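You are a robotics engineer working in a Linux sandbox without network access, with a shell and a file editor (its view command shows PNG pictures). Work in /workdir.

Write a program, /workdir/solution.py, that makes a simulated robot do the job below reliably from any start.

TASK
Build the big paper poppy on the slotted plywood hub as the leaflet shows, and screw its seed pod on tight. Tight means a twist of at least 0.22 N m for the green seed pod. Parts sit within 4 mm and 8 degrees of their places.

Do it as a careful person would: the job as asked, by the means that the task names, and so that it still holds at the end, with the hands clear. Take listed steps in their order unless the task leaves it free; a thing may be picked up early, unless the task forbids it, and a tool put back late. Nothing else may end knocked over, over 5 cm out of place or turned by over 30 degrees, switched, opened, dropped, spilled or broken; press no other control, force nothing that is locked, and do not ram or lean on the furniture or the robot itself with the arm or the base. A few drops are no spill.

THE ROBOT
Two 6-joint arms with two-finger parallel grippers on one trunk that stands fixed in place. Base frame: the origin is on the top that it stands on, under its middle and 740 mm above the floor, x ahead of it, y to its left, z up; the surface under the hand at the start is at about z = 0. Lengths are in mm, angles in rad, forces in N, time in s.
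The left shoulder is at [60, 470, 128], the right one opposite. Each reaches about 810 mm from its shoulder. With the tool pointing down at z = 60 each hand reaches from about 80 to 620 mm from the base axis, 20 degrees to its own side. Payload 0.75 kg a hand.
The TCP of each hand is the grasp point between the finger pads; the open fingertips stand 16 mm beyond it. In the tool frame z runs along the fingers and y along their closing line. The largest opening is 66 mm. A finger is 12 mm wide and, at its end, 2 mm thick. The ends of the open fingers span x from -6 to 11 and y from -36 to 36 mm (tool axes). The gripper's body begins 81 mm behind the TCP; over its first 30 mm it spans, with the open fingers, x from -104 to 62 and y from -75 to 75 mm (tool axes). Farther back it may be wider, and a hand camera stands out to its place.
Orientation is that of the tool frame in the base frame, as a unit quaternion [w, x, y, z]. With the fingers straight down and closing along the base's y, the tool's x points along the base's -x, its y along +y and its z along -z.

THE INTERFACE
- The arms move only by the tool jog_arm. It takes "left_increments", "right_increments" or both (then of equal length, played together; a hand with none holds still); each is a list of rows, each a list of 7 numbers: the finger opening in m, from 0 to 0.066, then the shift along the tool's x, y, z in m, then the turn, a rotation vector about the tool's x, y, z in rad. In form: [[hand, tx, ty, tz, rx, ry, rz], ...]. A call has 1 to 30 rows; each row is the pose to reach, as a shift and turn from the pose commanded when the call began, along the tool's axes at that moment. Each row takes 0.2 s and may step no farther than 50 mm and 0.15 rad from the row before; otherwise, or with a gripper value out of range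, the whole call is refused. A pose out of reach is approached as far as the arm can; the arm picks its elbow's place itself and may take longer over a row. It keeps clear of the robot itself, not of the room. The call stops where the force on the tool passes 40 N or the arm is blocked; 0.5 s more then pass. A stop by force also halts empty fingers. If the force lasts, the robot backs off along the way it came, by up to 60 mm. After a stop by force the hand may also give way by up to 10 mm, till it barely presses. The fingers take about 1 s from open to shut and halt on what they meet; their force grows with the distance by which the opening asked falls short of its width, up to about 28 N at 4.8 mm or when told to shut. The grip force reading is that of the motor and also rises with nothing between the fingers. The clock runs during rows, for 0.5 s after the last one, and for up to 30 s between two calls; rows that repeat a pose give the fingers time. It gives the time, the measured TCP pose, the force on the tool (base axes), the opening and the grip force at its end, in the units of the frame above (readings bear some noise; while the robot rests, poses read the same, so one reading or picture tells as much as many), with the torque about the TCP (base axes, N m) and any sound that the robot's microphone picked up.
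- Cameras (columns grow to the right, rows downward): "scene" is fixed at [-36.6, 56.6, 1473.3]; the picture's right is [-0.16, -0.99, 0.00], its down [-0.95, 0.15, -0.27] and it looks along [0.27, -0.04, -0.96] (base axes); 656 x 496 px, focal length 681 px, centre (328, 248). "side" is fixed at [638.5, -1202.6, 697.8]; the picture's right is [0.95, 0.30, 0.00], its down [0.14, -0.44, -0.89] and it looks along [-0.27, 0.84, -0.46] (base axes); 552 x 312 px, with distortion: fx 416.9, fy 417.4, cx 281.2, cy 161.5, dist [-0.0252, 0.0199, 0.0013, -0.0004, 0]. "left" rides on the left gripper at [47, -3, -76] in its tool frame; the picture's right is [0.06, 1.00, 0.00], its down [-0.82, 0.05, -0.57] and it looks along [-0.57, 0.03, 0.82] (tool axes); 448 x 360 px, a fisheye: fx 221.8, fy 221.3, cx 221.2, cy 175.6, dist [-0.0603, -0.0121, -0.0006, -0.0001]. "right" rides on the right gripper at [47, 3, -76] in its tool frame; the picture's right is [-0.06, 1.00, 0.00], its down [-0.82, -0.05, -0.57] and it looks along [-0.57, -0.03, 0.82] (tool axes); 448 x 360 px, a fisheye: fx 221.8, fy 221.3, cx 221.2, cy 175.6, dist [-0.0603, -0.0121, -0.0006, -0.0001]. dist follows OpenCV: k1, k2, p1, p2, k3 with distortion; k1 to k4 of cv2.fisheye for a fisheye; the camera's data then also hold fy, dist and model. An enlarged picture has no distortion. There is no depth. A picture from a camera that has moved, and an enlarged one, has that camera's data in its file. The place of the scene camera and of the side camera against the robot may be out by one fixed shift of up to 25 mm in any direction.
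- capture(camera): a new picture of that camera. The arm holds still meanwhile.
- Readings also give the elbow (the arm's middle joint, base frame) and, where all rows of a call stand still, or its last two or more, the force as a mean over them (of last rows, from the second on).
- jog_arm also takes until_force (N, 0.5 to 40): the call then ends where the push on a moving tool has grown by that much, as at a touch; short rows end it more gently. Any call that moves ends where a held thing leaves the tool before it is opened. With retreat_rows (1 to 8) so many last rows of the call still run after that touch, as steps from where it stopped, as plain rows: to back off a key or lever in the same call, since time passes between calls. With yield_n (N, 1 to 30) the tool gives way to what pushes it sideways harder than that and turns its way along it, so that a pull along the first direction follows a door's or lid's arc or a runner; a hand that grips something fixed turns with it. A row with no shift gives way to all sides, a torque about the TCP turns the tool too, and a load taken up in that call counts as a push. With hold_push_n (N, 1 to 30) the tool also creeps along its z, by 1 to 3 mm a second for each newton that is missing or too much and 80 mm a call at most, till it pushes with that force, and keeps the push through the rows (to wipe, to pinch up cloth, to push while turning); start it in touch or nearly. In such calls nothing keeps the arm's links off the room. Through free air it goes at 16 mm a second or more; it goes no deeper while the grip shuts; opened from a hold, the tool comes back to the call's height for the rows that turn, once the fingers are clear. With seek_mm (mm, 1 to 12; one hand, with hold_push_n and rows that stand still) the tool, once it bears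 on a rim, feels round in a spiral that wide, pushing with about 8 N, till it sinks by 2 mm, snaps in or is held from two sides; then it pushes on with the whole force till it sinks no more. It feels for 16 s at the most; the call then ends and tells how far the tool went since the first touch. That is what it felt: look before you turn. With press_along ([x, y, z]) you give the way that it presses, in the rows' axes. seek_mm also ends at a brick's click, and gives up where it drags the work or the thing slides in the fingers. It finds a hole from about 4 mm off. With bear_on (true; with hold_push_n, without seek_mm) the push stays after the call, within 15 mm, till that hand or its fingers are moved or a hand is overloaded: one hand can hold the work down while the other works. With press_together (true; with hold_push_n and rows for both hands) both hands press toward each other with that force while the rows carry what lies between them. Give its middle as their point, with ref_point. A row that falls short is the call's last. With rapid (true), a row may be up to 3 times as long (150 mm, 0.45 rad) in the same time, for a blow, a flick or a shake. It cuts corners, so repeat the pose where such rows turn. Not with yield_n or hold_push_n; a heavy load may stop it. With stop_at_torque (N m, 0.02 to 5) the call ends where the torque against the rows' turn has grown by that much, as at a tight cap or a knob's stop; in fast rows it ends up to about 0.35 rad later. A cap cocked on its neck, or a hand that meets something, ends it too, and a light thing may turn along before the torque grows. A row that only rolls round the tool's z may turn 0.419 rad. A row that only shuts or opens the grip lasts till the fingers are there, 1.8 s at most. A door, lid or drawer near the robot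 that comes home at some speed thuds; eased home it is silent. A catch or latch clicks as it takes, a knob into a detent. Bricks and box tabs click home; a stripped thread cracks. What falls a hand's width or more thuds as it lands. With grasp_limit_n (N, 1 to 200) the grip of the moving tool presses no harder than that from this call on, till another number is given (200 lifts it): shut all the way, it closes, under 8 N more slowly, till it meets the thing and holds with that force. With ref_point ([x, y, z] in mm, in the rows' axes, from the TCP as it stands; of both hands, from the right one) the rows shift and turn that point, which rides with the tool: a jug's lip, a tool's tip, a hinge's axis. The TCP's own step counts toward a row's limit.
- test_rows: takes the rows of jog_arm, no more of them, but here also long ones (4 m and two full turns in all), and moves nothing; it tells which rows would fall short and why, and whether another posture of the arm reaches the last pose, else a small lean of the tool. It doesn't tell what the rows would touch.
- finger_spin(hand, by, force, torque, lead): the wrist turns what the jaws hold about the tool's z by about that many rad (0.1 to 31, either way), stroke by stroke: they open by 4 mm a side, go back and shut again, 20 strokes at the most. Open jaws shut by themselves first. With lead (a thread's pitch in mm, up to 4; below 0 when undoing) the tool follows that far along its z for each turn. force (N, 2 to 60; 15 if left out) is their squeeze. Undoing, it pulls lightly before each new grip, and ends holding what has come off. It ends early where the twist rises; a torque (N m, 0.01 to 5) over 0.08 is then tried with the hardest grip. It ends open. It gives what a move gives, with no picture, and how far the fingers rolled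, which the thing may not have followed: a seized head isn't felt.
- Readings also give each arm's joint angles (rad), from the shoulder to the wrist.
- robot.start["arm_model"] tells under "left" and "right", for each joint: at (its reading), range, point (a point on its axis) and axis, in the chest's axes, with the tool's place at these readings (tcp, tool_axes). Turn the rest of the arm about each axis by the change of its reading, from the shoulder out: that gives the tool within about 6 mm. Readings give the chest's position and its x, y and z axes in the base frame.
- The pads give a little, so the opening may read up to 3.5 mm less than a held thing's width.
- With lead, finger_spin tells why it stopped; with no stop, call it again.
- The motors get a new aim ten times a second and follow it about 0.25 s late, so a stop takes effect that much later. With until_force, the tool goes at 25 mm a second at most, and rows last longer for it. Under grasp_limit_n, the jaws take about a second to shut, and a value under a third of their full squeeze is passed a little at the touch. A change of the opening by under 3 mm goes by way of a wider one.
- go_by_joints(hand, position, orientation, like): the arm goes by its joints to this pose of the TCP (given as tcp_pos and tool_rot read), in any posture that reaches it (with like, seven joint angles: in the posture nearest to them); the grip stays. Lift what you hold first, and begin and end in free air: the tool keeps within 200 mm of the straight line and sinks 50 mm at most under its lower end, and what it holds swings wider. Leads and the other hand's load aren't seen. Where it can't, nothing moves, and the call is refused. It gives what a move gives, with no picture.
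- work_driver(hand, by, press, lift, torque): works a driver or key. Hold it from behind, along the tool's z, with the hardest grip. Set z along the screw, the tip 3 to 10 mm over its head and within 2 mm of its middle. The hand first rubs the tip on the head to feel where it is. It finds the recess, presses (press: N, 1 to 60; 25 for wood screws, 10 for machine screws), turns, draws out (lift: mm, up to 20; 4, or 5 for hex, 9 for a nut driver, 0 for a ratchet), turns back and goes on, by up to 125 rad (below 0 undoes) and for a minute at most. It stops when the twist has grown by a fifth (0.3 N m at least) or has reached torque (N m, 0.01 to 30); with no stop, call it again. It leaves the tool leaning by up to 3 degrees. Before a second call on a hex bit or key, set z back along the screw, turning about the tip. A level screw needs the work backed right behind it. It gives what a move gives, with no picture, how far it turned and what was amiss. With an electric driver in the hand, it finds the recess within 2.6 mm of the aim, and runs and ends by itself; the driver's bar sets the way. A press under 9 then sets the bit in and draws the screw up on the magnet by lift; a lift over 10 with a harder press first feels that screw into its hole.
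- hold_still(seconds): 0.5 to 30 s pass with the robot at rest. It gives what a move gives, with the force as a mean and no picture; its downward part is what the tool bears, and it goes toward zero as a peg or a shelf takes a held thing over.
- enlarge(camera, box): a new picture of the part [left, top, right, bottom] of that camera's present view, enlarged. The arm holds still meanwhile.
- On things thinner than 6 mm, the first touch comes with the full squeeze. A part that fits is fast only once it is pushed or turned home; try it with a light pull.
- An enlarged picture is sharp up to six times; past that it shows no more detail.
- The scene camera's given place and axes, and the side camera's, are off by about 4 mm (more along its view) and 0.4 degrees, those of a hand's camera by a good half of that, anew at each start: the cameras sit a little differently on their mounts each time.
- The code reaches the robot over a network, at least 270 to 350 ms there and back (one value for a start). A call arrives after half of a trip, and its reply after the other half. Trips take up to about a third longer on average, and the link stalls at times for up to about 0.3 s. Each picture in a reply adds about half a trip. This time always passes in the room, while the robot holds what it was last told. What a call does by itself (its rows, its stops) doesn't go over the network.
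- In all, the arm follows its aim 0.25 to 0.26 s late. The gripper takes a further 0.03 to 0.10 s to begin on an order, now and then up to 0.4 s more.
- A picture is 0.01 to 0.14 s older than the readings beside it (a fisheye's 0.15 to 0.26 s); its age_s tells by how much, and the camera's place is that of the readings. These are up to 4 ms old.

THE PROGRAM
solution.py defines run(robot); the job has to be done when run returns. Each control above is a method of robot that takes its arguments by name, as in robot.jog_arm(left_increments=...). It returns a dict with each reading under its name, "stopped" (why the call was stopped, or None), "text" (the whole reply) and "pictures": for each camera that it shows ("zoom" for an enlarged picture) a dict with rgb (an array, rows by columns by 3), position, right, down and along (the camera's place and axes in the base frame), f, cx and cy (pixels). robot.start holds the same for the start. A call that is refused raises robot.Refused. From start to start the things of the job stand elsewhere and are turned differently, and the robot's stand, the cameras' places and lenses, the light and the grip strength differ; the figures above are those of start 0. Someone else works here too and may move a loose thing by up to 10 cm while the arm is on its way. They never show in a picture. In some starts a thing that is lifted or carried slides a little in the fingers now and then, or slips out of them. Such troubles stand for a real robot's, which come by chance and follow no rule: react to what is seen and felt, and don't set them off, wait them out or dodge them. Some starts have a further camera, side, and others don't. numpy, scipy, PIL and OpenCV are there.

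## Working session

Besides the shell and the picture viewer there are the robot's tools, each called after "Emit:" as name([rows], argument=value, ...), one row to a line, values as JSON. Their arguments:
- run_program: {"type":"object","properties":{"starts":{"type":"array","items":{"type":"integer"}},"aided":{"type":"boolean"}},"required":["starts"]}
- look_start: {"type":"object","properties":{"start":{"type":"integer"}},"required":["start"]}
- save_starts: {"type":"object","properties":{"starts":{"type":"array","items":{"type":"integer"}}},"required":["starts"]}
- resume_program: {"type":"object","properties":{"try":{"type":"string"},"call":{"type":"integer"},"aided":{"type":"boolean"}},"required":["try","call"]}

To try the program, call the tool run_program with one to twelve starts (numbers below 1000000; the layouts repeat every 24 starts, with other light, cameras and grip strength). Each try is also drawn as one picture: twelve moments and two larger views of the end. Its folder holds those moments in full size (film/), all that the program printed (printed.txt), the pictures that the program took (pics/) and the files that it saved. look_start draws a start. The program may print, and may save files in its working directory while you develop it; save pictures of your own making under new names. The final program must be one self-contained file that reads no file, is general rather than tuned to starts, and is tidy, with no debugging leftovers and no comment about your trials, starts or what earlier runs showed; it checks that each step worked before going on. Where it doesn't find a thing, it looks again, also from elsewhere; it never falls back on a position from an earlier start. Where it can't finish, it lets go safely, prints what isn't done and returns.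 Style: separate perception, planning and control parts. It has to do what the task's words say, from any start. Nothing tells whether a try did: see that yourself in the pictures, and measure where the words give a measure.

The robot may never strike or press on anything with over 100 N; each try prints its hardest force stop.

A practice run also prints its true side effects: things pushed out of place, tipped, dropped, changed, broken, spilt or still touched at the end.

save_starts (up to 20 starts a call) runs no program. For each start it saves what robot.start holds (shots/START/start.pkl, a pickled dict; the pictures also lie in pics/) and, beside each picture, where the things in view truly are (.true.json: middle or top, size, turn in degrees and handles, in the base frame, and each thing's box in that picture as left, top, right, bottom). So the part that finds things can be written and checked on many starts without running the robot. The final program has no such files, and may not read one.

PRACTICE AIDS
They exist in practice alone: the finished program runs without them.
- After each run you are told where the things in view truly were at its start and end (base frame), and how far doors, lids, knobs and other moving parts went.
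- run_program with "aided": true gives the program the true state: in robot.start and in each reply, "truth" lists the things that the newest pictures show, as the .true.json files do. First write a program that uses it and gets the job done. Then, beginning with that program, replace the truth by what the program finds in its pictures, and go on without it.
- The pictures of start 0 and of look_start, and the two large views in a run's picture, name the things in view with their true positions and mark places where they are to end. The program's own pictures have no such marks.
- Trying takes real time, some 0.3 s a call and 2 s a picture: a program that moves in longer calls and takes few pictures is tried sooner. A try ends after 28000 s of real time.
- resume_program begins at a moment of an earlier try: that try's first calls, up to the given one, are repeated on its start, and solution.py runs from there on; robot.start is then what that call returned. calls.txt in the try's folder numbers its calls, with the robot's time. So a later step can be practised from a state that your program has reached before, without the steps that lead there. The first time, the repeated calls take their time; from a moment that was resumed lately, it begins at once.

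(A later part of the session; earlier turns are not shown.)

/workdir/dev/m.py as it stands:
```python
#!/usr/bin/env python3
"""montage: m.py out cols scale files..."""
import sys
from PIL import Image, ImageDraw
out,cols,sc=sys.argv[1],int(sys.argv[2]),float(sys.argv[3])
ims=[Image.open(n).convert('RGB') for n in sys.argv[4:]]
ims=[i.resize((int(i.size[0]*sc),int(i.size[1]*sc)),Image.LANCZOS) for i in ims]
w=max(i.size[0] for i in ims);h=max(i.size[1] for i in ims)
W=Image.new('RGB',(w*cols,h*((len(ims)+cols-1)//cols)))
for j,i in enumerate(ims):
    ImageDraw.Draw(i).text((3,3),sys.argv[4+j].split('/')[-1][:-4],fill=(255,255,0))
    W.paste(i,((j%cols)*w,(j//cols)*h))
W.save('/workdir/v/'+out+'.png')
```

```bash
cd /workdir; P=runs/048_start206/pics; python3 dev/m.py a 4 0.62 $P/415_scene.png $P/423_zoom.png $P/438_scene.png $P/444_zoom.png $P/453_zoom.png $P/454_right.png $P/466_scene.png $P/472_zoom.png $P/480_zoom.png $P/481_right.png $P/492_right.png $P/507_scene.png
```

```text
(no output)
```

View /workdir/v/a.png

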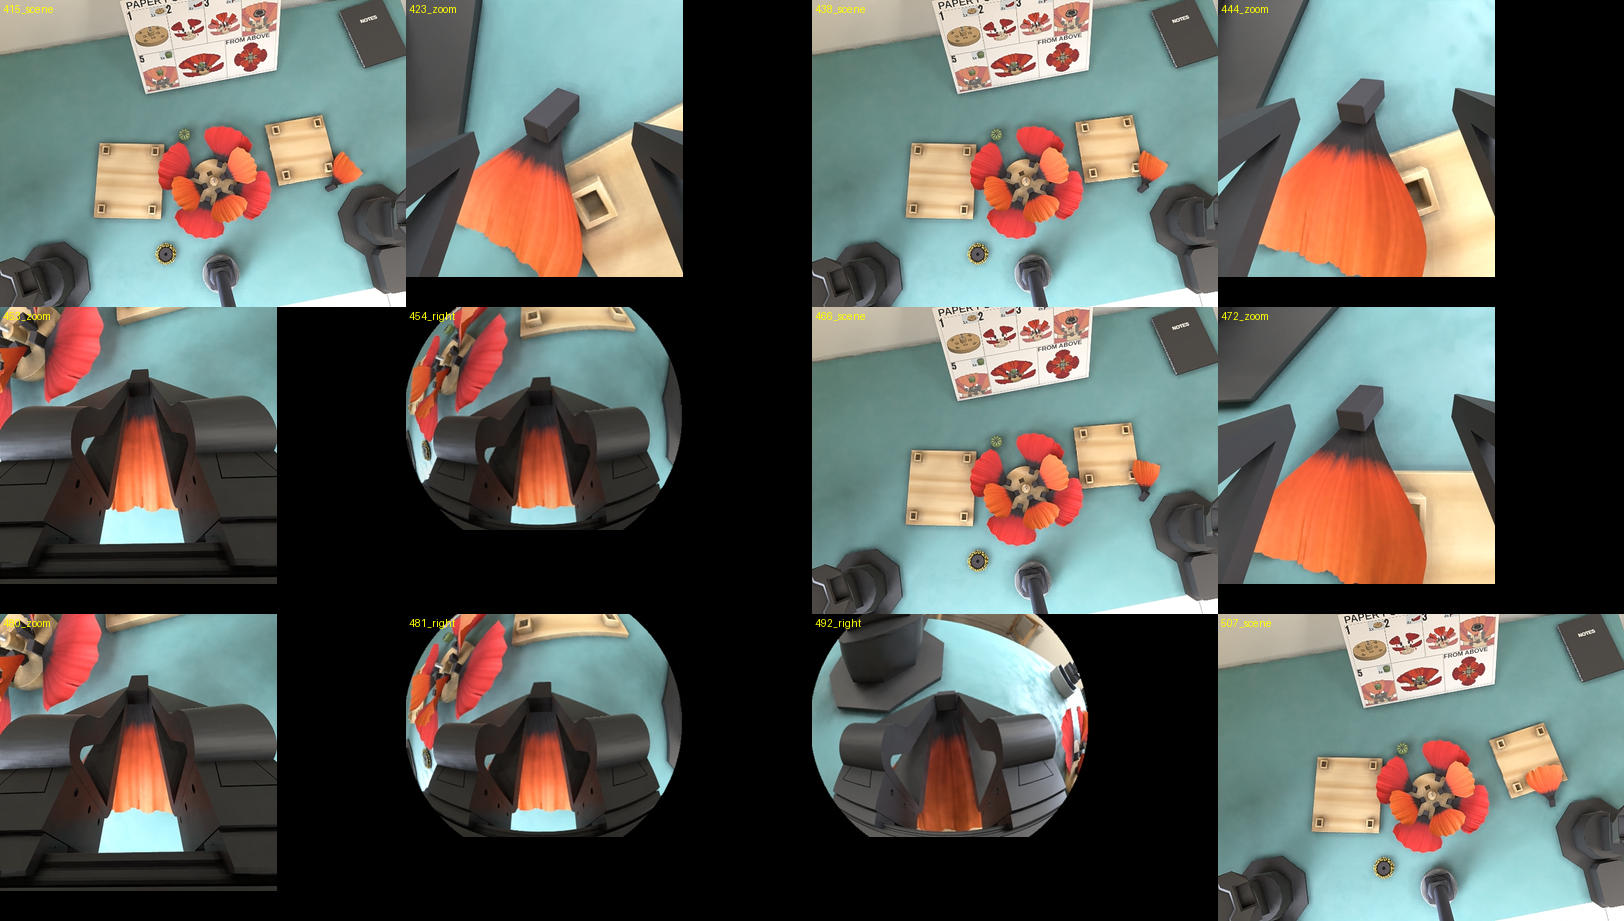

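```bash
cd /workdir/dev; cat src/30_planning.py | sed -n 1,330p
```

```text
# ======================================================================================
# Planning: grasps, free room, routes, the site of the flower and the next move
# ======================================================================================

# A grasp is the tool's pose in a part's frame, with the fingers' opening before and on the part.
Grasp = namedtuple("Grasp", "cost tool opening width fits")
# A move takes a part to a goal pose: a place on the hub or, with place None, a spot on or over the table.
# Its action is to "fit" or "adopt" the part there, or else to "shift", "push", "turn" or "tip" it.
Move = namedtuple("Move", "cost side part grasp goal place action")

HOVER, TIPPED = 40.0, 80 * DEG
LAST_RESORT = 4.0  # grasps that cost this much are weighed only where no cheaper one will do
PARKED = {"left": np.array([1.8, -0.42, 2.08, 0, 1.48, 0]), "right": np.array([-1.8, -0.42, 2.08, 0, 1.48, 0])}
WORKROOM = np.array([800.0, 865.0])  # how far ahead and to each side a hand may go; walls may stand beyond


def pinch(height, lean, yaw=0.0):
    """The tool's pose with the pads centred at some height on a part's axis."""
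    return frame(rot_z(yaw) @ rot_y(-lean) @ DOWN, (0, 0, height)) @ shift(-PAD_X, 0, -12)


def petal_grasps():
    """By the peg's head. With the blade away from the camera the peg's foot is in view, as fitting needs.

    Reversed and canted grasps only serve to carry a petal to a better spot.
    """
    plain = [Grasp(((lean - 12) / 25) ** 2, pinch(26, lean * DEG), 30, 15, True) for lean in range(-12, 61, 8)]
    reverse = [Grasp(0.5 + ((lean - 20) / 30) ** 2, pinch(26, -lean * DEG, np.pi), 30, 15, False)
               for lean in range(-4, 61, 16)]
    canted = [Grasp(LAST_RESORT + abs(cant) / 20 + abs(lean - 24) / 40,
                    shift(z=27) @ frame(rot_x(cant * DEG)) @ tool, 32, 17, False)
              for cant in (20, -20, 35, -35) for lean in (4, 20, 36, 52)
              for tool in (pinch(0, lean * DEG), pinch(0, -lean * DEG, np.pi))]
    return plain + reverse + canted


def petal_pushes(blade, pose):
    """Yields the ways to push a lying petal: the fingers' opening, the tool's poses to choose from, and the motion.

    The shut fingertips beside its blade swing it round its peg; the open fingers astride its neck draw it along.
    """
    peg, ahead = shift(*pose[:2, 3]), rot_z(bearing(carry(pose, blade.middle) - pose[:3, 3]))

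    def tools(edge, turns):
        tips = (*edge[:2], max(edge[2] - 11, 7.0))
        return [frame(ahead @ turn @ DOWN, tips) @ shift(-PAD_X, 0, -FINGER_TIP) for turn in turns]

    for sign in (1, -1):
        beside = carry(pose, blade.side(0.62) * (1, sign, 1)) + ahead @ (-10, 9 * sign, 0)
        turns = [rot_y(lean * DEG) @ rot_z(yaw * DEG) for lean in (0, 15, -15) for yaw in range(0, 360, 60)]
        for angle in (30, 45, 65):
            yield 0.0, tools(beside, turns), peg @ frame(rot_z(-sign * angle * DEG)) @ inverse(peg)
    neck = blade.side(np.linspace(0, 1, 40))
    neck = carry(pose, neck[np.abs(neck[:, 1] - 28).argmin()] * (1, 0, 1)) - 8 * ahead[:, 0]
    turns = [rot_y(lean * DEG) @ rot_z(yaw * DEG) for lean in (0, 8, -8, 16, -16, 24, -30) for yaw in (0, 180)]
    for length in (40, 65):
        yield WIDE_OPEN, tools(neck, turns), shift(*length * ahead[:, 0])


def round_grasps(height, opening, width, cost=0.0):
    return [Grasp(cost + (lean / 22) ** 2, pinch(height + abs(lean) / 12, lean * DEG, yaw * DEG), opening, width, True)
            for lean in (0, -10, 10, -20, 20, -30) for yaw in range(0, 360, 20)]


def turning_grasps(height, opening, width, spacing):
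    """From all round a part's closing line, for when it lies on its side or upside down."""
    return [Grasp(0.0, pinch(height, lean * DEG, yaw * DEG), opening, width, False)
            for lean in range(30, 331, 6) for yaw in range(0, 360, spacing)]


def grasps_for(part, fitted):
    """The grasps that suit a part as it lies; one that is far from upright needs a closing line near level."""
    def from_above(grasps, slope):
        tools = ((part.pose @ grasp.tool, grasp) for grasp in grasps)
        return [(tool, grasp) for tool, grasp in tools if tool[2, 2] < -0.5 and abs(tool[2, 1]) < slope]
    if overturned(part.kind, part.pose):
        return [grasp._replace(cost=3 * abs(tool[2, 1])) for tool, grasp in from_above(TURNING_GRASPS[part.kind], 0.5)]
    if part.kind == "ring" and tilt(part.pose) > 15 * DEG:
        return [grasp._replace(cost=grasp.cost + 5 * abs(tool[2, 1]) + 8 * (1 + tool[2, 2]))
                for tool, grasp in from_above(LEANING_RING_GRASPS, 0.15)]
    return STUD_END_GRASPS if part.kind == "hub" and "ring" in fitted else GRASPS[part.kind]


GRASPS = {kind: sorted(grasps, key=lambda grasp: grasp.cost) for kind, grasps in {
    "large": petal_grasps(), "small": petal_grasps(), "ring": round_grasps(7.5, WIDE_OPEN, 54),
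    "pod": round_grasps(13, 50, 32), "hub": round_grasps(30, 40, 23) + round_grasps(48, 24, 7, 1.0)}.items()}

STUD_END_GRASPS = round_grasps(55, 24, 7, 1.0)
LEANING_RING_GRASPS = [Grasp((lean / 45) ** 2, pinch(6 + abs(lean) / 25, lean * DEG, yaw * DEG), WIDE_OPEN, 54,
                             -30 <= lean <= 20) for lean in range(-50, 51, 10) for yaw in range(0, 360, 10)]
TURNING_GRASPS = {"large": turning_grasps(9, 30, 15, 180), "small": turning_grasps(9, 30, 15, 180),
                  "ring": turning_grasps(3, WIDE_OPEN, 55, 20), "pod": turning_grasps(15, 50, 33, 20)}

CLOUDS = {**{kind: np.r_[blade.surface(), block((*-PEG_HALF, 0), (*PEG_HALF, PEG_HEIGHT), 7)]
             for kind, blade in BLADES.items()},
          "ring": np.r_[drum(RING_RADIUS + 1, 0, RING_TOP, 36), circle(15, RING_TOP, 12)],
          "pod": np.r_[drum(POD_RADIUS, 0, POD_TOP), circle(POD_RADIUS, 15)]}
DISC_CLOUD = np.concatenate([circle(HUB_RADIUS, 0, 60)]
                            + [circle(r, HUB_TOP, int(r)) for r in (68, 58, 48, 38, 28, 18)])
POST_CLOUD = np.concatenate([circle(BOSS_RADIUS, z) for z in (26, 32, BOSS_TOP)]
                            + [circle(STUD_RADIUS, z, 8) for z in (46, 53, STUD_TOP)])
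ROBOT_CLOUD = np.concatenate(
    [circle(POLE_FOOT if z < 55 else 40 if z < 125 else POLE_RADIUS, z, 30 if z < 125 else 12)
     for z in range(0, 560, 13)]
    + [circle(radius, z, int(radius / 2)) + (60, y, 0) for y in (470, -470)
       for radius, z in [(ARM_FOOT, 0), (ARM_FOOT, 15), (90, 15)] + [(62, z) for z in range(30, 180, 15)]])


def flower_cloud(fitted, post=True):
    parts = [carry(pose, CLOUDS[kind]) for kind, pose in map(RESTING.get, fitted)]
    return np.concatenate([DISC_CLOUD] + [POST_CLOUD] * post + parts)


def fixture_cloud(world):
    clouds = [ROBOT_CLOUD]
    stub = block((-SOCKET_HALF, -SOCKET_HALF, 7), (SOCKET_HALF, SOCKET_HALF, SOCKET_TOP - BOARD_TOP), 9)
    for board in world.boards:
        clouds.append(carry(board.pose, block((*np.negative(board.half), BOARD_TOP), (*board.half, BOARD_TOP), 9)))
        clouds += [socket + stub @ board.pose[:3, :3].T for socket in board.sockets()]
    if world.leaflet is not None:
        face = block((0, -LEAFLET_HALF, 0), (0, LEAFLET_HALF, LEAFLET_HEIGHT), 12)
        clouds.append(carry(world.leaflet, face + np.outer(face[:, 2] * np.tan(LEAFLET_LEAN) - 5, (1, 0, 0))))
    return np.concatenate(clouds)


def plan_gap(points, others, most=80.0):
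    """The gap between two clouds as seen from above."""
    return min(cKDTree(others[:, :2]).query(points[:, :2], distance_upper_bound=most)[0].min(), most)


@lru_cache(maxsize=None)
def hand_shape(width, opening):
    """The centres and half sizes of boxes round one side of the hand, and the margin that each needs."""
    levels = np.array([FINGER_TIP, 12, 8, 3, -3, -11, -20, -30, -42, -72])
    shares = np.minimum((FINGER_TIP - levels) / 58, 1)
    fingers = [((-2 - 22 * upper, width / 2 + 5 * lower, top),
                (8.4 + 15.6 * upper, opening / 2 + 2 + 27 * upper, bottom))
               for bottom, top, lower, upper in zip(levels, levels[1:], shares, shares[1:])]
    boxes = np.r_[fingers, HAND_BOXES]
    return boxes.mean(1), (boxes[:, 1] - boxes[:, 0]) / 2, np.r_[1 + 3 * shares[1:], np.full(len(HAND_BOXES), 10.0)]


class Space:
    """Obstacles as points, besides the table and the walls."""

    def __init__(self, *clouds):
        self.points = np.concatenate(clouds)
        self.tree = cKDTree(self.points)

    def room_for(self, points, most=40.0):
        return min(self.tree.query(points, distance_upper_bound=most)[0].min(), most)

    def room(self, kinematics, angles, tool, width, opening, most=40.0):
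        """How many mm the hand and the forearm have to spare."""
        _, elbow, wrist = kinematics.joints_at(angles)
        corners = carry(tool, HAND_CORNERS)
        room = min(self.room_for(np.linspace(elbow, wrist, 8), most + 45) - 45,
                   corners[:, 2].min() - 12, (WORKROOM - np.abs(corners[:, :2])).min())
        local = (self.points - tool[:3, 3]) @ tool[:3, :3]
        local[:, 1] = np.abs(local[:, 1])
        local = local[(local < np.add((63, 76, FINGER_TIP), most)).all(1) & (local[:, 0] > -124 - most)]
        if len(local):
            centres, halves, margins = hand_shape(round(width), round(opening))
            outside = np.maximum(np.abs(local[:, None] - centres) - halves, 0)
            room = min(room, (np.sqrt(np.square(outside).sum(-1).min(0)) - margins).min())
        return room


class Planner:
    """Decides what to do next and how to get there, from what is known of the world."""

    DARING = (0.0, 3.0, 7.0)  # how many mm of the margins round the hand may be given up, where need be

    def __init__(self, rig, world):
        self.rig, self.world = rig, world
        self.site, self.daring = None, self.DARING[0]
        self.failures, self.shifts = Counter(), Counter()  # what has gone wrong, and how often each kind was put down

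    # ---- room and reach

    def span(self, side, pose):
        """How far a pose is from an arm's shoulder."""
        return np.linalg.norm(pose[:3, 3] - self.rig.arms[side].shoulder)

    def cloud(self, part):
        return flower_cloud(self.world.fitted) if part.kind == "hub" else CLOUDS[part.kind]

    def space(self, *absent, extra=()):
        parts = [part for part in [self.world.hub] + self.world.loose if part is not None and part not in absent]
        return Space(fixture_cloud(self.world), *(carry(part.pose, self.cloud(part)) for part in parts), *extra)

    def strain(self, side, space, tools, width=WIDE_OPEN, opening=WIDE_OPEN):
        """A cost for how hard pressed an arm is at some poses; infinite where it can't take them."""
        kinematics = self.rig.arms[side]
        postures = [self.rig.angles_for(side, tool) for tool in tools]
        slack = min(map(kinematics.slack, postures))
        if slack < 0.04 or any(kinematics.was_refused(angles, self.daring) for angles in postures):
            return np.inf
        foot_room = min(kinematics.foot_room(angles, opening) for angles in postures)
        if foot_room < 12 - 2 * self.daring:
            return np.inf
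        room = min(space.room(kinematics, angles, tool, width, opening, 8.0) for angles, tool in zip(postures, tools))
        if room < -self.daring:
            return np.inf
        return max(0.35 - slack, 0) * 2 + max(6 - room, 0) / 10 + max(30 - foot_room, 0) / 10

    def strain_at(self, side, space, tool, grasp):
        tools = (tool, shift(z=HOVER / 2) @ tool, shift(z=HOVER) @ tool)
        return self.strain(side, space, tools, grasp.width, grasp.opening)

    def viewpoint(self, side, point, reach, roll=0.0, lean=0.0):
        """Joint readings for a clear look at a point, as near as may be to a roll and an outward lean."""
        space, kinematics = self.space(), self.rig.arms[side]
        outward = rot_z(bearing(point - kinematics.shoulder))
        choices = sorted(itertools.product(np.arange(-0.3, 1.2, 0.1), np.arange(-2.8, 2.9, 0.4), (0, 40, 100, 200)),
                         key=lambda choice: abs(choice[0] - lean) + 0.3 * abs(choice[1] - roll) + choice[2] / 200)
        for leaning, rolled, farther in choices:
            tool = frame(outward @ rot_y(-leaning) @ rot_z(-rolled) @ DOWN, point) @ shift(-10, 0, -reach - farther)
            angles = self.rig.angles_for(side, tool)
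            if (kinematics.slack(angles) > 0.08 and kinematics.foot_room(angles, WIDE_OPEN) > 30
                    and not kinematics.was_refused(angles)
                    and space.room(kinematics, angles, tool, WIDE_OPEN, WIDE_OPEN) > 25):
                return angles
        return None

    def off_foot(self, side, tool, opening):
        """The readings for a pose, which is moved outward if it is too near to the arm's foot for that opening."""
        kinematics = self.rig.arms[side]
        outward = kinematics.outward(tool[:3, 3])
        for step in range(0, 60, 4):
            angles = self.rig.angles_for(side, shift(*step * outward) @ tool)
            if kinematics.foot_room(angles, opening) > 16:
                break
        return angles

    # ---- routes

    def raised(self, side, angles, height, farthest):
        """The posture with the tool lifted to some height and drawn in toward the shoulder."""
        kinematics, tool = self.rig.arms[side], self.rig.tool(side, angles)
        tool[2, 3] = max(tool[2, 3], height)
        outward = np.array([np.cos(angles[0]), np.sin(angles[0]), 0])
        tool[:3, 3] -= outward * max((tool[:3, 3] - kinematics.shoulder) @ outward - farthest, 0)
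        for _ in range(20):
            lifted = self.rig.angles_for(side, tool)
            if lifted[2] - kinematics.crank > 0.2:
                break
            tool[:3, 3] -= 8 * outward
        lifted[5] = angles[5] + wrap(lifted[5] - angles[5])
        return np.clip(lifted, kinematics.low + 0.03, kinematics.high - 0.03)

    def route(self, side, start, goal, width, opening, load=None, grip=None):
        """Joint readings to pass through; load is the part in the hand and grip its pose in the tool's axes."""
        space, kinematics = self.space(load), self.rig.arms[side]
        carried = None if load is None else carry(grip, self.cloud(load)[::3])

        def room(angles):
            tool = self.rig.tool(side, angles)
            spare = min(space.room(kinematics, angles, tool, width, opening, 25.0), tool[2, 3] - 30)
            if carried is None:
                return spare
            points = carry(tool, carried)
            return min(spare, space.room_for(points, 25.0), points[:, 2].min())

        def tightest(points, enough):
            least = np.inf
            for first, second in zip(points, points[1:]):
                count = int((np.abs(second - first) * (30, 30, 25, 12, 12, 8)).max()) + 2
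                for angles in np.linspace(first, second, count):
                    least = min(least, room(angles))
                    if least < enough:
                        return least
            return least

        wanted, best = min(22, room(start) - 1.5, room(goal) - 1.5), (-np.inf, None)
        for farthest, height in itertools.product((900, 380, 240), (0, 100, 130, 170, 220, 280)):
            points = [start, self.raised(side, start, height, 900), self.raised(side, start, height, farthest),
                      self.raised(side, goal, height, farthest), self.raised(side, goal, height, 900), goal]
            least = tightest(points, best[0])
            if least > best[0]:
                best = (least, points)
            if least >= wanted:
                break
        return [second for first, second in zip(best[1], best[1][1:]) if np.abs(second - first).max() > 1e-3] or [goal]

    # ---- moves

    def picks(self, part, space, grasps=None):
        """Yields the (cost, side, grasp) triples by which a part can be taken."""
        sides = [side for side in SIDES if self.span(side, part.pose) < 790]
        found = False
        for grasp, side in itertools.product(grasps or grasps_for(part, self.world.fitted), sides):
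            if found and grasp.cost >= LAST_RESORT:
                return
            strain = self.strain_at(side, space, part.pose @ grasp.tool, grasp)
            if np.isfinite(strain):
                found = found or grasp.cost < LAST_RESORT
                yield grasp.cost + strain + 0.4 * self.failures[side, id(grasp.tool)], side, grasp

    def way_out(self, part):
        """The sideways shift with which a part is best begun to be lifted, to keep it off its neighbours."""
        others = [carry(other.pose, self.cloud(other))
                  for other in [self.world.hub] + self.world.loose if other is not part]
        space, points = Space(ROBOT_CLOUD, *others), carry(part.pose, self.cloud(part))
        return max([np.zeros(3)] + list(circle(9, 0, 8)) * (not stands(part.kind, part.pose)),
                   key=lambda aside: min(space.room_for(points + aside + height * UP, 9.0) for height in (3, 10, 20)))

    def touching_flower(self):
        """The loose parts that lie in, on or under the flower."""
        flower = carry(self.world.hub.pose, flower_cloud(self.world.fitted))
        return [part for part in self.world.loose if plan_gap(carry(part.pose, CLOUDS[part.kind]), flower) < 3]

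    def fallen(self):
        """The loose parts that rest on the flower alone, and would go along with it."""
        return [part for part in self.touching_flower()
                if carry(part.pose, CLOUDS[part.kind])[:, 2].min() > SOCKET_TOP - 10]

    def picks_now(self, part):
        """All ways to take a part as things stand, the cheapest first."""
        own = flower_cloud(self.world.fitted, post=False) if part.kind == "hub" else CLOUDS[part.kind]
        beyond_grip = own[np.hypot(own[:, 0], own[:, 1]) > (16 if part.kind in (*BLADES, "hub") else 40)]
        space = self.space(part, extra=[carry(part.pose, beyond_grip)])
        return sorted(self.picks(part, space), key=lambda entry: entry[0])

    def cheapest(self, part, picks, goals, space, limit=np.inf):
        """The best move out of some picks and some (cost, pose, place) goals, if one costs less than limit."""
        best = None
        for pick_cost, side, grasp in picks:
```

```bash
cd /workdir/dev; cat src/30_planning.py | sed -n 330,640p
```

```text
        for pick_cost, side, grasp in picks:
            for goal_cost, goal, place in goals:
                cost = pick_cost + goal_cost
                if cost < limit - 0.05 and (grasp.fits or place is None):
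                    cost += self.strain_at(side, space, goal @ grasp.tool, grasp)
                    if cost < limit:
                        action = "shift" if place is None else "fit"
                        best, limit = Move(cost, side, part, grasp, goal, place, action), cost
        return best

    def fitting_goals(self, kind, hub):
        turns = [np.eye(4)] if kind in BLADES else headings((0, 0, 0), 360, 30)
        return [(0.3 * self.failures[place], hub @ PLACES[place][1] @ turn, place)
                for place in self.world.open_places(kind) for turn in turns]

    def fitting(self, part, picks):
        """The best move that takes a part straight to a place where it covers no other."""
        goals = [] if is_propped(self.world.hub.pose) else self.fitting_goals(part.kind, self.world.hub.pose)
        others = [carry(other.pose, CLOUDS[other.kind]) for other in self.world.loose if other is not part]
        if others and part.kind in BLADES:
            gaps = [plan_gap(carry(goal, CLOUDS[part.kind]), np.concatenate(others)) for _, goal, _ in goals]
            goals = [(cost + 8 / gap, goal, place) for (cost, goal, place), gap in zip(goals, gaps) if gap > 6]
        return self.cheapest(part, picks, goals, self.space(part))

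    def adopting(self, part):
        """The move that takes over a part which has dropped into its place."""
        place, grasp, space = self.world.place_of(part), GRASPS[part.kind][0], self.space(part)
        goals = [goal for _, goal, other in self.fitting_goals(part.kind, self.world.hub.pose) if other == place]
        moves = [Move(self.strain_at(side, space, goal @ grasp.tool, grasp), side, part, grasp, goal, place, "adopt")
                 for side in SIDES for goal in goals]
        return min(moves, key=lambda move: (move.cost, self.span(move.side, move.goal)))

    def free_ground(self, points):
        """How far points are from anything that isn't bare table or a loose part."""
        depth = cv2.distanceTransform(self.world.ground.astype(np.uint8), cv2.DIST_L2, 3) * World.PITCH
        cells = np.rint((points[..., :2] - World.LOW) / World.PITCH).astype(int)
        inside = ((cells >= 0) & (cells < depth.shape[::-1])).all(-1)
        return np.where(inside, depth[cells[..., 1] * inside, cells[..., 0] * inside], 0)

    def flower_before(self, kind, site):
        """The cloud of the flower as it will stand when the last part of some kind has its turn."""
        return carry(site, flower_cloud(self.world.fitted if kind == "large" else self.world.fitted | set(range(8))))

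    def spots(self, part):
        """(cost, pose) pairs at which a part can lie clear of everything and of the flower to be, the best first."""
        if part.kind in BLADES:
            turns = [BLADES[part.kind].lying(yaw) for yaw in np.arange(0, 360, 20) * DEG]
            turns = [shift(*-carry(turn, BLADES[part.kind].middle / 2)[:2]) @ turn for turn in turns]
        else:
            turns = [np.eye(4)]
        grid = block((0, -640, 0), (560, 640, 0), 20)
        flower = carry(self.site, np.r_[flower_cloud(range(8)), flower_cloud(range(8)) * 1.06])
        taken = cKDTree(self.space(part, extra=[flower]).points[:, :2])
        grid = grid[(self.free_ground(grid) > 30) & (taken.query(grid[:, :2])[0] > 40)]
        found = []
        for turn in turns:
            points = grid[:, None] + carry(turn, CLOUDS[part.kind][::5])
            gaps = np.minimum(taken.query(points[..., :2], distance_upper_bound=45)[0],
                              self.free_ground(points) + 5).min(1)
            found += [((45 - min(gap, 45)) / 30 + np.linalg.norm(spot - self.site[:3, 3]) / 1500, shift(*spot) @ turn)
                      for gap, spot in zip(gaps, grid) if gap > 17]
        return sorted(found, key=lambda entry: entry[0])

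    def setting_aside(self, part, picks, must_help=False):
        """A move to a spot on the table; if may be, to one from which the part can be fitted straight away."""
        if not picks:
            return None
        now, then = self.space(part), self.space(part, self.world.hub, extra=[self.flower_before(part.kind, self.site)])
        at_site = self.space(part, self.world.hub)
        seats = [goal for _, goal, _ in self.fitting_goals(part.kind, self.site)[::1 if part.kind in BLADES else 3]]
        fitters = [(grasp.cost + min(self.strain_at(side, at_site, seat @ grasp.tool, grasp) for seat in seats),
                    side, grasp) for side in SIDES for grasp in GRASPS[part.kind][:24] if grasp.fits]
        fitters = sorted((entry for entry in fitters if np.isfinite(entry[0])), key=lambda entry: entry[0])
        best, limit = None, np.inf
        for cost, spot in self.spots(part):
            if cost + picks[0][0] > limit - 0.3:
                break
            near = [side for side in SIDES if self.span(side, spot) < 720]
            near_fitters = [entry for entry in fitters if entry[1] in near]
            onward = self.cheapest(part, near_fitters, [(0, spot, None)], then, limit - cost)
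            if onward or not must_help:
                goals = [(cost + (onward.cost if onward else 4), spot, None)]
                move = self.cheapest(part, [entry for entry in picks[:30] if entry[1] in near], goals, now, limit)
                best, limit = (move, move.cost) if move else (best, limit)
        return best

    def righting(self, part, picks):
        """A move that turns an overturned part back: the hand leans one way to take it and the other way to let go.

        Petals and ring are let go tipped, and drop the right way up; a pod on its head goes by way of its side.
        """
        tips = (-90, -20, -10, 0, 10, 20, 90) if part.kind == "pod" else range(-64, 65, 8)
        cloud, choices = CLOUDS[part.kind], []
        for pick, tip in itertools.product(picks, tips):
            spin = wrap(bearing(pick[2].tool[:, 1]) - np.pi / 2, np.pi)
            pose = frame(rot_y(rest_pitch(part.kind) + tip * DEG) @ rot_z(-spin))
            points, hand = carry(pose, cloud), carry(pose @ pick[2].tool, HAND_CORNERS)
            drop = max(points[:, 2].min() + 18 - hand[:, 2].min(), 0)
            if drop < (5 if part.kind == "pod" else 45):
                pose = shift(*-points.mean(0)[:2], drop - points[:, 2].min()) @ pose
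                choices.append(((tip / 40) ** 2 + drop / 25, pick, pose))
        spots, turns = self.spots(part), [np.eye(4)] if part.kind in BLADES else headings((0, 0, 0), 360, 30)
        spots = [(cost + max(250 - self.world.edge_gap(spot[:2, 3]), 0) / 60, spot) for cost, spot in spots]
        spots = [(cost, frame(rot_z(heading(spot)), (*carry(spot, cloud.mean(0))[:2], 0)) @ turn)
                 for cost, spot in sorted(spots, key=lambda entry: entry[0])[::1 + len(spots) * len(turns) // 400]
                 for turn in turns]
        space, best, limit = self.space(part), None, np.inf
        for cost, pick, pose in sorted(choices, key=lambda choice: choice[0] + choice[1][0])[:60]:
            goals = [(cost + spot_cost, spot @ pose, None) for spot_cost, spot in spots]
            move = self.cheapest(part, [pick], goals, space, limit - 0.2)
            best, limit = (move._replace(action="turn"), move.cost) if move else (best, limit)
        return best

    def pushing(self, part, space=None):
        """A move that pushes a petal which can't be gripped to where it can, if need be by way of a second push."""
        first = space is None
        if first and (part.kind not in BLADES or stands(part.kind, part.pose) or self.picks_now(part)):
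            return None
        space, blade, points = space or self.space(part), BLADES[part.kind], carry(part.pose, CLOUDS[part.kind])
        taken, with_it, moves = cKDTree(space.points[:, :2]), Space(space.points, points), []

        def overlap(motion):
            return np.mean(taken.query(carry(motion, points)[:, :2])[0] < 7)

        for opening, tools, motion in petal_pushes(blade, part.pose):
            goal = motion @ part.pose
            middle = carry(goal, blade.middle)
            if overlap(motion) > overlap(np.eye(4)) + 0.03 or not self.free_ground(middle):
                continue
            grasps = [Grasp(index / 40, inverse(part.pose) @ tool, opening, opening, False)
                      for index, tool in enumerate(tools)]
            picks = list(self.picks(part, with_it, grasps))
            move = self.cheapest(part, picks, [(20 * overlap(motion), goal, None)], space)
            if move:
                pushed = Part(part.kind, blade.laid(goal, overturned(part.kind, goal)))
                onward = min((cost for cost, _, _ in self.picks(pushed, space)), default=np.inf)
                second = first and np.isinf(onward) and self.pushing(pushed, space)
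                moves.append(move._replace(cost=move.cost + (3 + second.cost if second else onward), action="push"))
        return min((move for move in moves if np.isfinite(move.cost)), key=lambda move: move.cost, default=None)

    def tipping(self):
        """A move that holds the flower on edge over a free spot, to shed what has fallen into it."""
        hub, best, limit = self.world.hub, None, np.inf
        around = self.space(hub, *self.fallen())
        picks = [pick for pick in self.picks_now(hub) or self.picks(hub, around) if pick[2].tool[2, 2] < -0.999]
        swept = np.r_[drum(FLOWER_RADIUS, 20, 60, 60), drum(125, 60, 100, 60)]
        spots = [(cost, carry(spot, BLADES["large"].middle) * (1, 1, 0))
                 for cost, spot in self.spots(Part("large", np.eye(4)))]
        spots = sorted(((cost + max(250 - self.world.edge_gap(spot[:2]), 0) / 60, spot) for cost, spot in spots[::5]),
                       key=lambda entry: entry[0])
        for pick_cost, side, grasp in (min(own, key=lambda pick: pick[0]) for own in
                                       ([pick for pick in picks if pick[1] == side] for side in SIDES) if own):
            for (cost, spot), turn in itertools.product(spots, (1.4, -1.4)):
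                if cost + pick_cost > limit - 0.05:
                    break
                way = rot_z(bearing(self.rig.arms[side].outward(spot)) + turn)
                middle = spot + 80 * way[:, 0] + (FLOWER_RADIUS + 25) * UP
                tools = [frame(way @ rot_y(-tip) @ DOWN, middle) for tip in (0, TIPPED / 2, TIPPED)]
                cost += pick_cost + self.strain(side, around, tools, grasp.width, grasp.width)
                goals = [tool @ inverse(grasp.tool) for tool in tools]
                if cost < limit and all(around.room_for(carry(goal, swept)) > 20 for goal in goals):
                    best, limit = Move(cost, side, hub, grasp, goals[-1], None, "tip"), cost
        return best

    # ---- the flower's site

    def in_the_way(self, site):
        """The loose parts that a flower at some site would cover or shut in before their turn."""
        least, hardest = (9, 3.0) if site is self.world.hub.pose else (16, 2.0)

        def hindered(part):
            flower = self.flower_before(part.kind, site)
            gap = plan_gap(carry(part.pose, CLOUDS[part.kind]), flower)
            if gap < least or gap >= 80:
                return gap < least
            space = self.space(part, self.world.hub, extra=[flower, flower + (0, 0, 8)])
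            return not any(cost < hardest for cost, _, _ in self.picks(part, space))
        return list(filter(hindered, self.world.loose))

    def builders(self, site):
        """For each kind still to be fitted, the arms that could fit it anywhere on a hub at this site.

        A new site needs some reach to spare, as the hub won't come to stand exactly on it.
        """
        space, spare = Space(fixture_cloud(self.world)), 0 if site is self.world.hub.pose else 8

        def can_fit(side, kind):
            farther, grasp = shift(*spare * self.rig.arms[side].outward(site[:3, 3])) @ site, GRASPS[kind][0]
            strains = (self.strain_at(side, space, goal @ grasp.tool, grasp)
                       for _, goal, _ in self.fitting_goals(kind, farther))
            return (all if kind in BLADES else any)(map(np.isfinite, strains))
        kinds = {PLACES[place][0] for place in self.world.open_places()}
        return {kind: [side for side in SIDES if can_fit(side, kind)] for kind in kinds}

    def choose_site(self):
        """Where to build: the fewest extra moves, with room and reach to spare. Gives the hub's move too."""
        world, hub = self.world, self.world.hub
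        ways = {part: self.picks_now(part) for part in world.loose}
        pickers = {part: {side for _, side, grasp in ways[part] if grasp.fits and grasp.cost < 1}
                   for part in world.loose}
        shut_in = [part for part in world.loose if not ways[part] and any(self.picks(part, self.space(part, hub)))]
        fixtures = Space(fixture_cloud(world))
        uprights = Space(fixtures.points[fixtures.points[:, 2] > SOCKET_TOP + 2])
        whole, picks = flower_cloud(range(8))[::3], None

        def relays(able):
            return sum(1.6 for part in world.loose if not pickers[part] & set(able(part.kind)))

        staying = -1.2 - 0.3 * len(world.fitted) - 1.5 * self.shifts["hub"]
        candidates = [] if is_propped(hub.pose) else [(staying, hub.pose)]
        if self.site is not None and distance(self.site, hub.pose) > 25 and not is_propped(self.site):
            candidates.append((-0.3, self.site))
        grid = block((140, -330, 0), (500, 330, 0), 19)
        grid = grid[(self.free_ground(grid) > HUB_RADIUS + 10)
                    & (fixtures.tree.query(grid + 10 * UP)[0] > HUB_RADIUS + 15)]
        candidates += [(0.0, frame(rot_z(heading(hub.pose)), spot)) for spot in grid]
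        estimates = []
        for cost, pose in candidates:
            spans = {side: np.linalg.norm((pose[:3, 3] - self.rig.arms[side].shoulder)[:2]) for side in SIDES}
            within = [side for side in SIDES if 280 < spans[side] < 590]
            if within and np.linalg.norm(pose[:2, 3]) > POLE_FOOT + FLOWER_RADIUS + (14 if pose is hub.pose else 24):
                cost += max(0, max(spans[side] for side in within) - 545) / 80
                near = sum(np.linalg.norm(carry(part.pose, CLOUDS[part.kind].mean(0))[:2] - pose[:2, 3]) < 165
                           for part in world.loose if part.kind != "large")
                estimates.append((cost + relays(lambda kind: within) + near, cost, pose))
        best = (np.inf, None, None)
        for estimate, base, pose in sorted(estimates, key=lambda entry: entry[0]):
            if estimate > best[0] - 0.1:
                break
            for turn in (0,) if pose is hub.pose or pose is self.site else (0, 15, -15, 30, -30, 45):
                site = pose @ frame(rot_z(turn * DEG)) if turn else pose
                if not turn and pose is not hub.pose and distance(pose, hub.pose) < 25:
                    continue
                room = min(2.5 * fixtures.room_for(carry(site, whole)), uprights.room_for(carry(site, whole), 45.0))
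                cost = base + abs(turn) / 300 + (45 - room) / 20
                if room < (6 if pose is hub.pose else 22) or cost + estimate - base - 1.5 > best[0]:
                    continue
                able = self.builders(site)
                cost += relays(able.get) if all(able.values()) else np.inf
                if cost < best[0]:
                    cost += sum(12 if part in shut_in else 1 for part in self.in_the_way(site))
                if cost < best[0]:
                    picks = self.picks_now(hub) if picks is None and pose is not hub.pose else picks
                    move = None if pose is hub.pose else self.cheapest(hub, picks, [(0, site, None)], fixtures)
                    if move or pose is hub.pose:
                        best = (cost, site, move)
        return best[1:]

    def next_move(self):
        """The next thing to do, with the widest margins that leave a way on; None if there is none."""
        for self.daring in self.DARING:
            move = self.best_move()
            if move:
                return move
        return None

    def rescue(self, part):
        """A move that takes a fallen part out of the flower, until that has failed too often."""
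        picks = self.picks_now(part) * (self.failures[part] < 2)
        if overturned(part.kind, part.pose):
            return self.righting(part, picks)
        return (part in self.world.due() and self.fitting(part, picks)) or self.setting_aside(part, picks)

    def best_move(self):
        world, fallen = self.world, self.fallen()
        if fallen or not world.due():
            self.site = world.hub.pose
            move = next(filter(None, map(self.rescue, fallen)), None)
            return move or (self.tipping() if not fallen or self.daring == self.DARING[-1] else None)
        self.site, hub_move = self.choose_site()
        if self.site is None:
            return None
        by_nearness = sorted(world.loose, key=lambda part: distance(part.pose, self.site))
        due = [part for part in by_nearness if part in world.due()]
        blockers = self.in_the_way(self.site)
        attempts = itertools.chain(
            (self.righting(part, self.picks_now(part)) for part in by_nearness if overturned(part.kind, part.pose)),
            (self.setting_aside(part, self.picks_now(part))
             for part in by_nearness if part in blockers and (hub_move or part not in due)),
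            [hub_move] if hub_move else (self.fitting(part, self.picks_now(part))
                                         for part in sorted(due, key=lambda part: self.failures[part])),
            (self.setting_aside(part, self.picks_now(part), True) for part in due),
            map(self.pushing, due))
        return next(filter(None, attempts), None)

    @staticmethod
    def as_held(move, grip):
        """The one pick that stands for how a part has come to sit in the hand; grip is its pose in the tool's axes."""
        tool = inverse(grip)
        lowest_tip = carry(tool, finger_hull(move.grasp.width, 1)[:4])[:, 2].min()
        fits = move.grasp.fits and (move.part.kind not in BLADES or lowest_tip > HUB_TOP - SLOT_FLOOR + 0.5)
        return [(0.0, move.side, move.grasp._replace(tool=tool, fits=fits))]

    def onward(self, move, grip):
        """The move planned anew for a held part, or None if it can't be made."""
        if move.place is not None:
            return self.fitting(move.part, self.as_held(move, grip))
        return self.cheapest(move.part, self.as_held(move, grip), [(0, move.goal, None)], self.space(move.part))

    def giving_up(self, move, grip):
        """A move that puts a held part down on the table, for a fresh start."""
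        aside = move.part.kind != "hub" and self.setting_aside(move.part, self.as_held(move, grip))
        return aside or move._replace(place=None, goal=move.part.pose)
```

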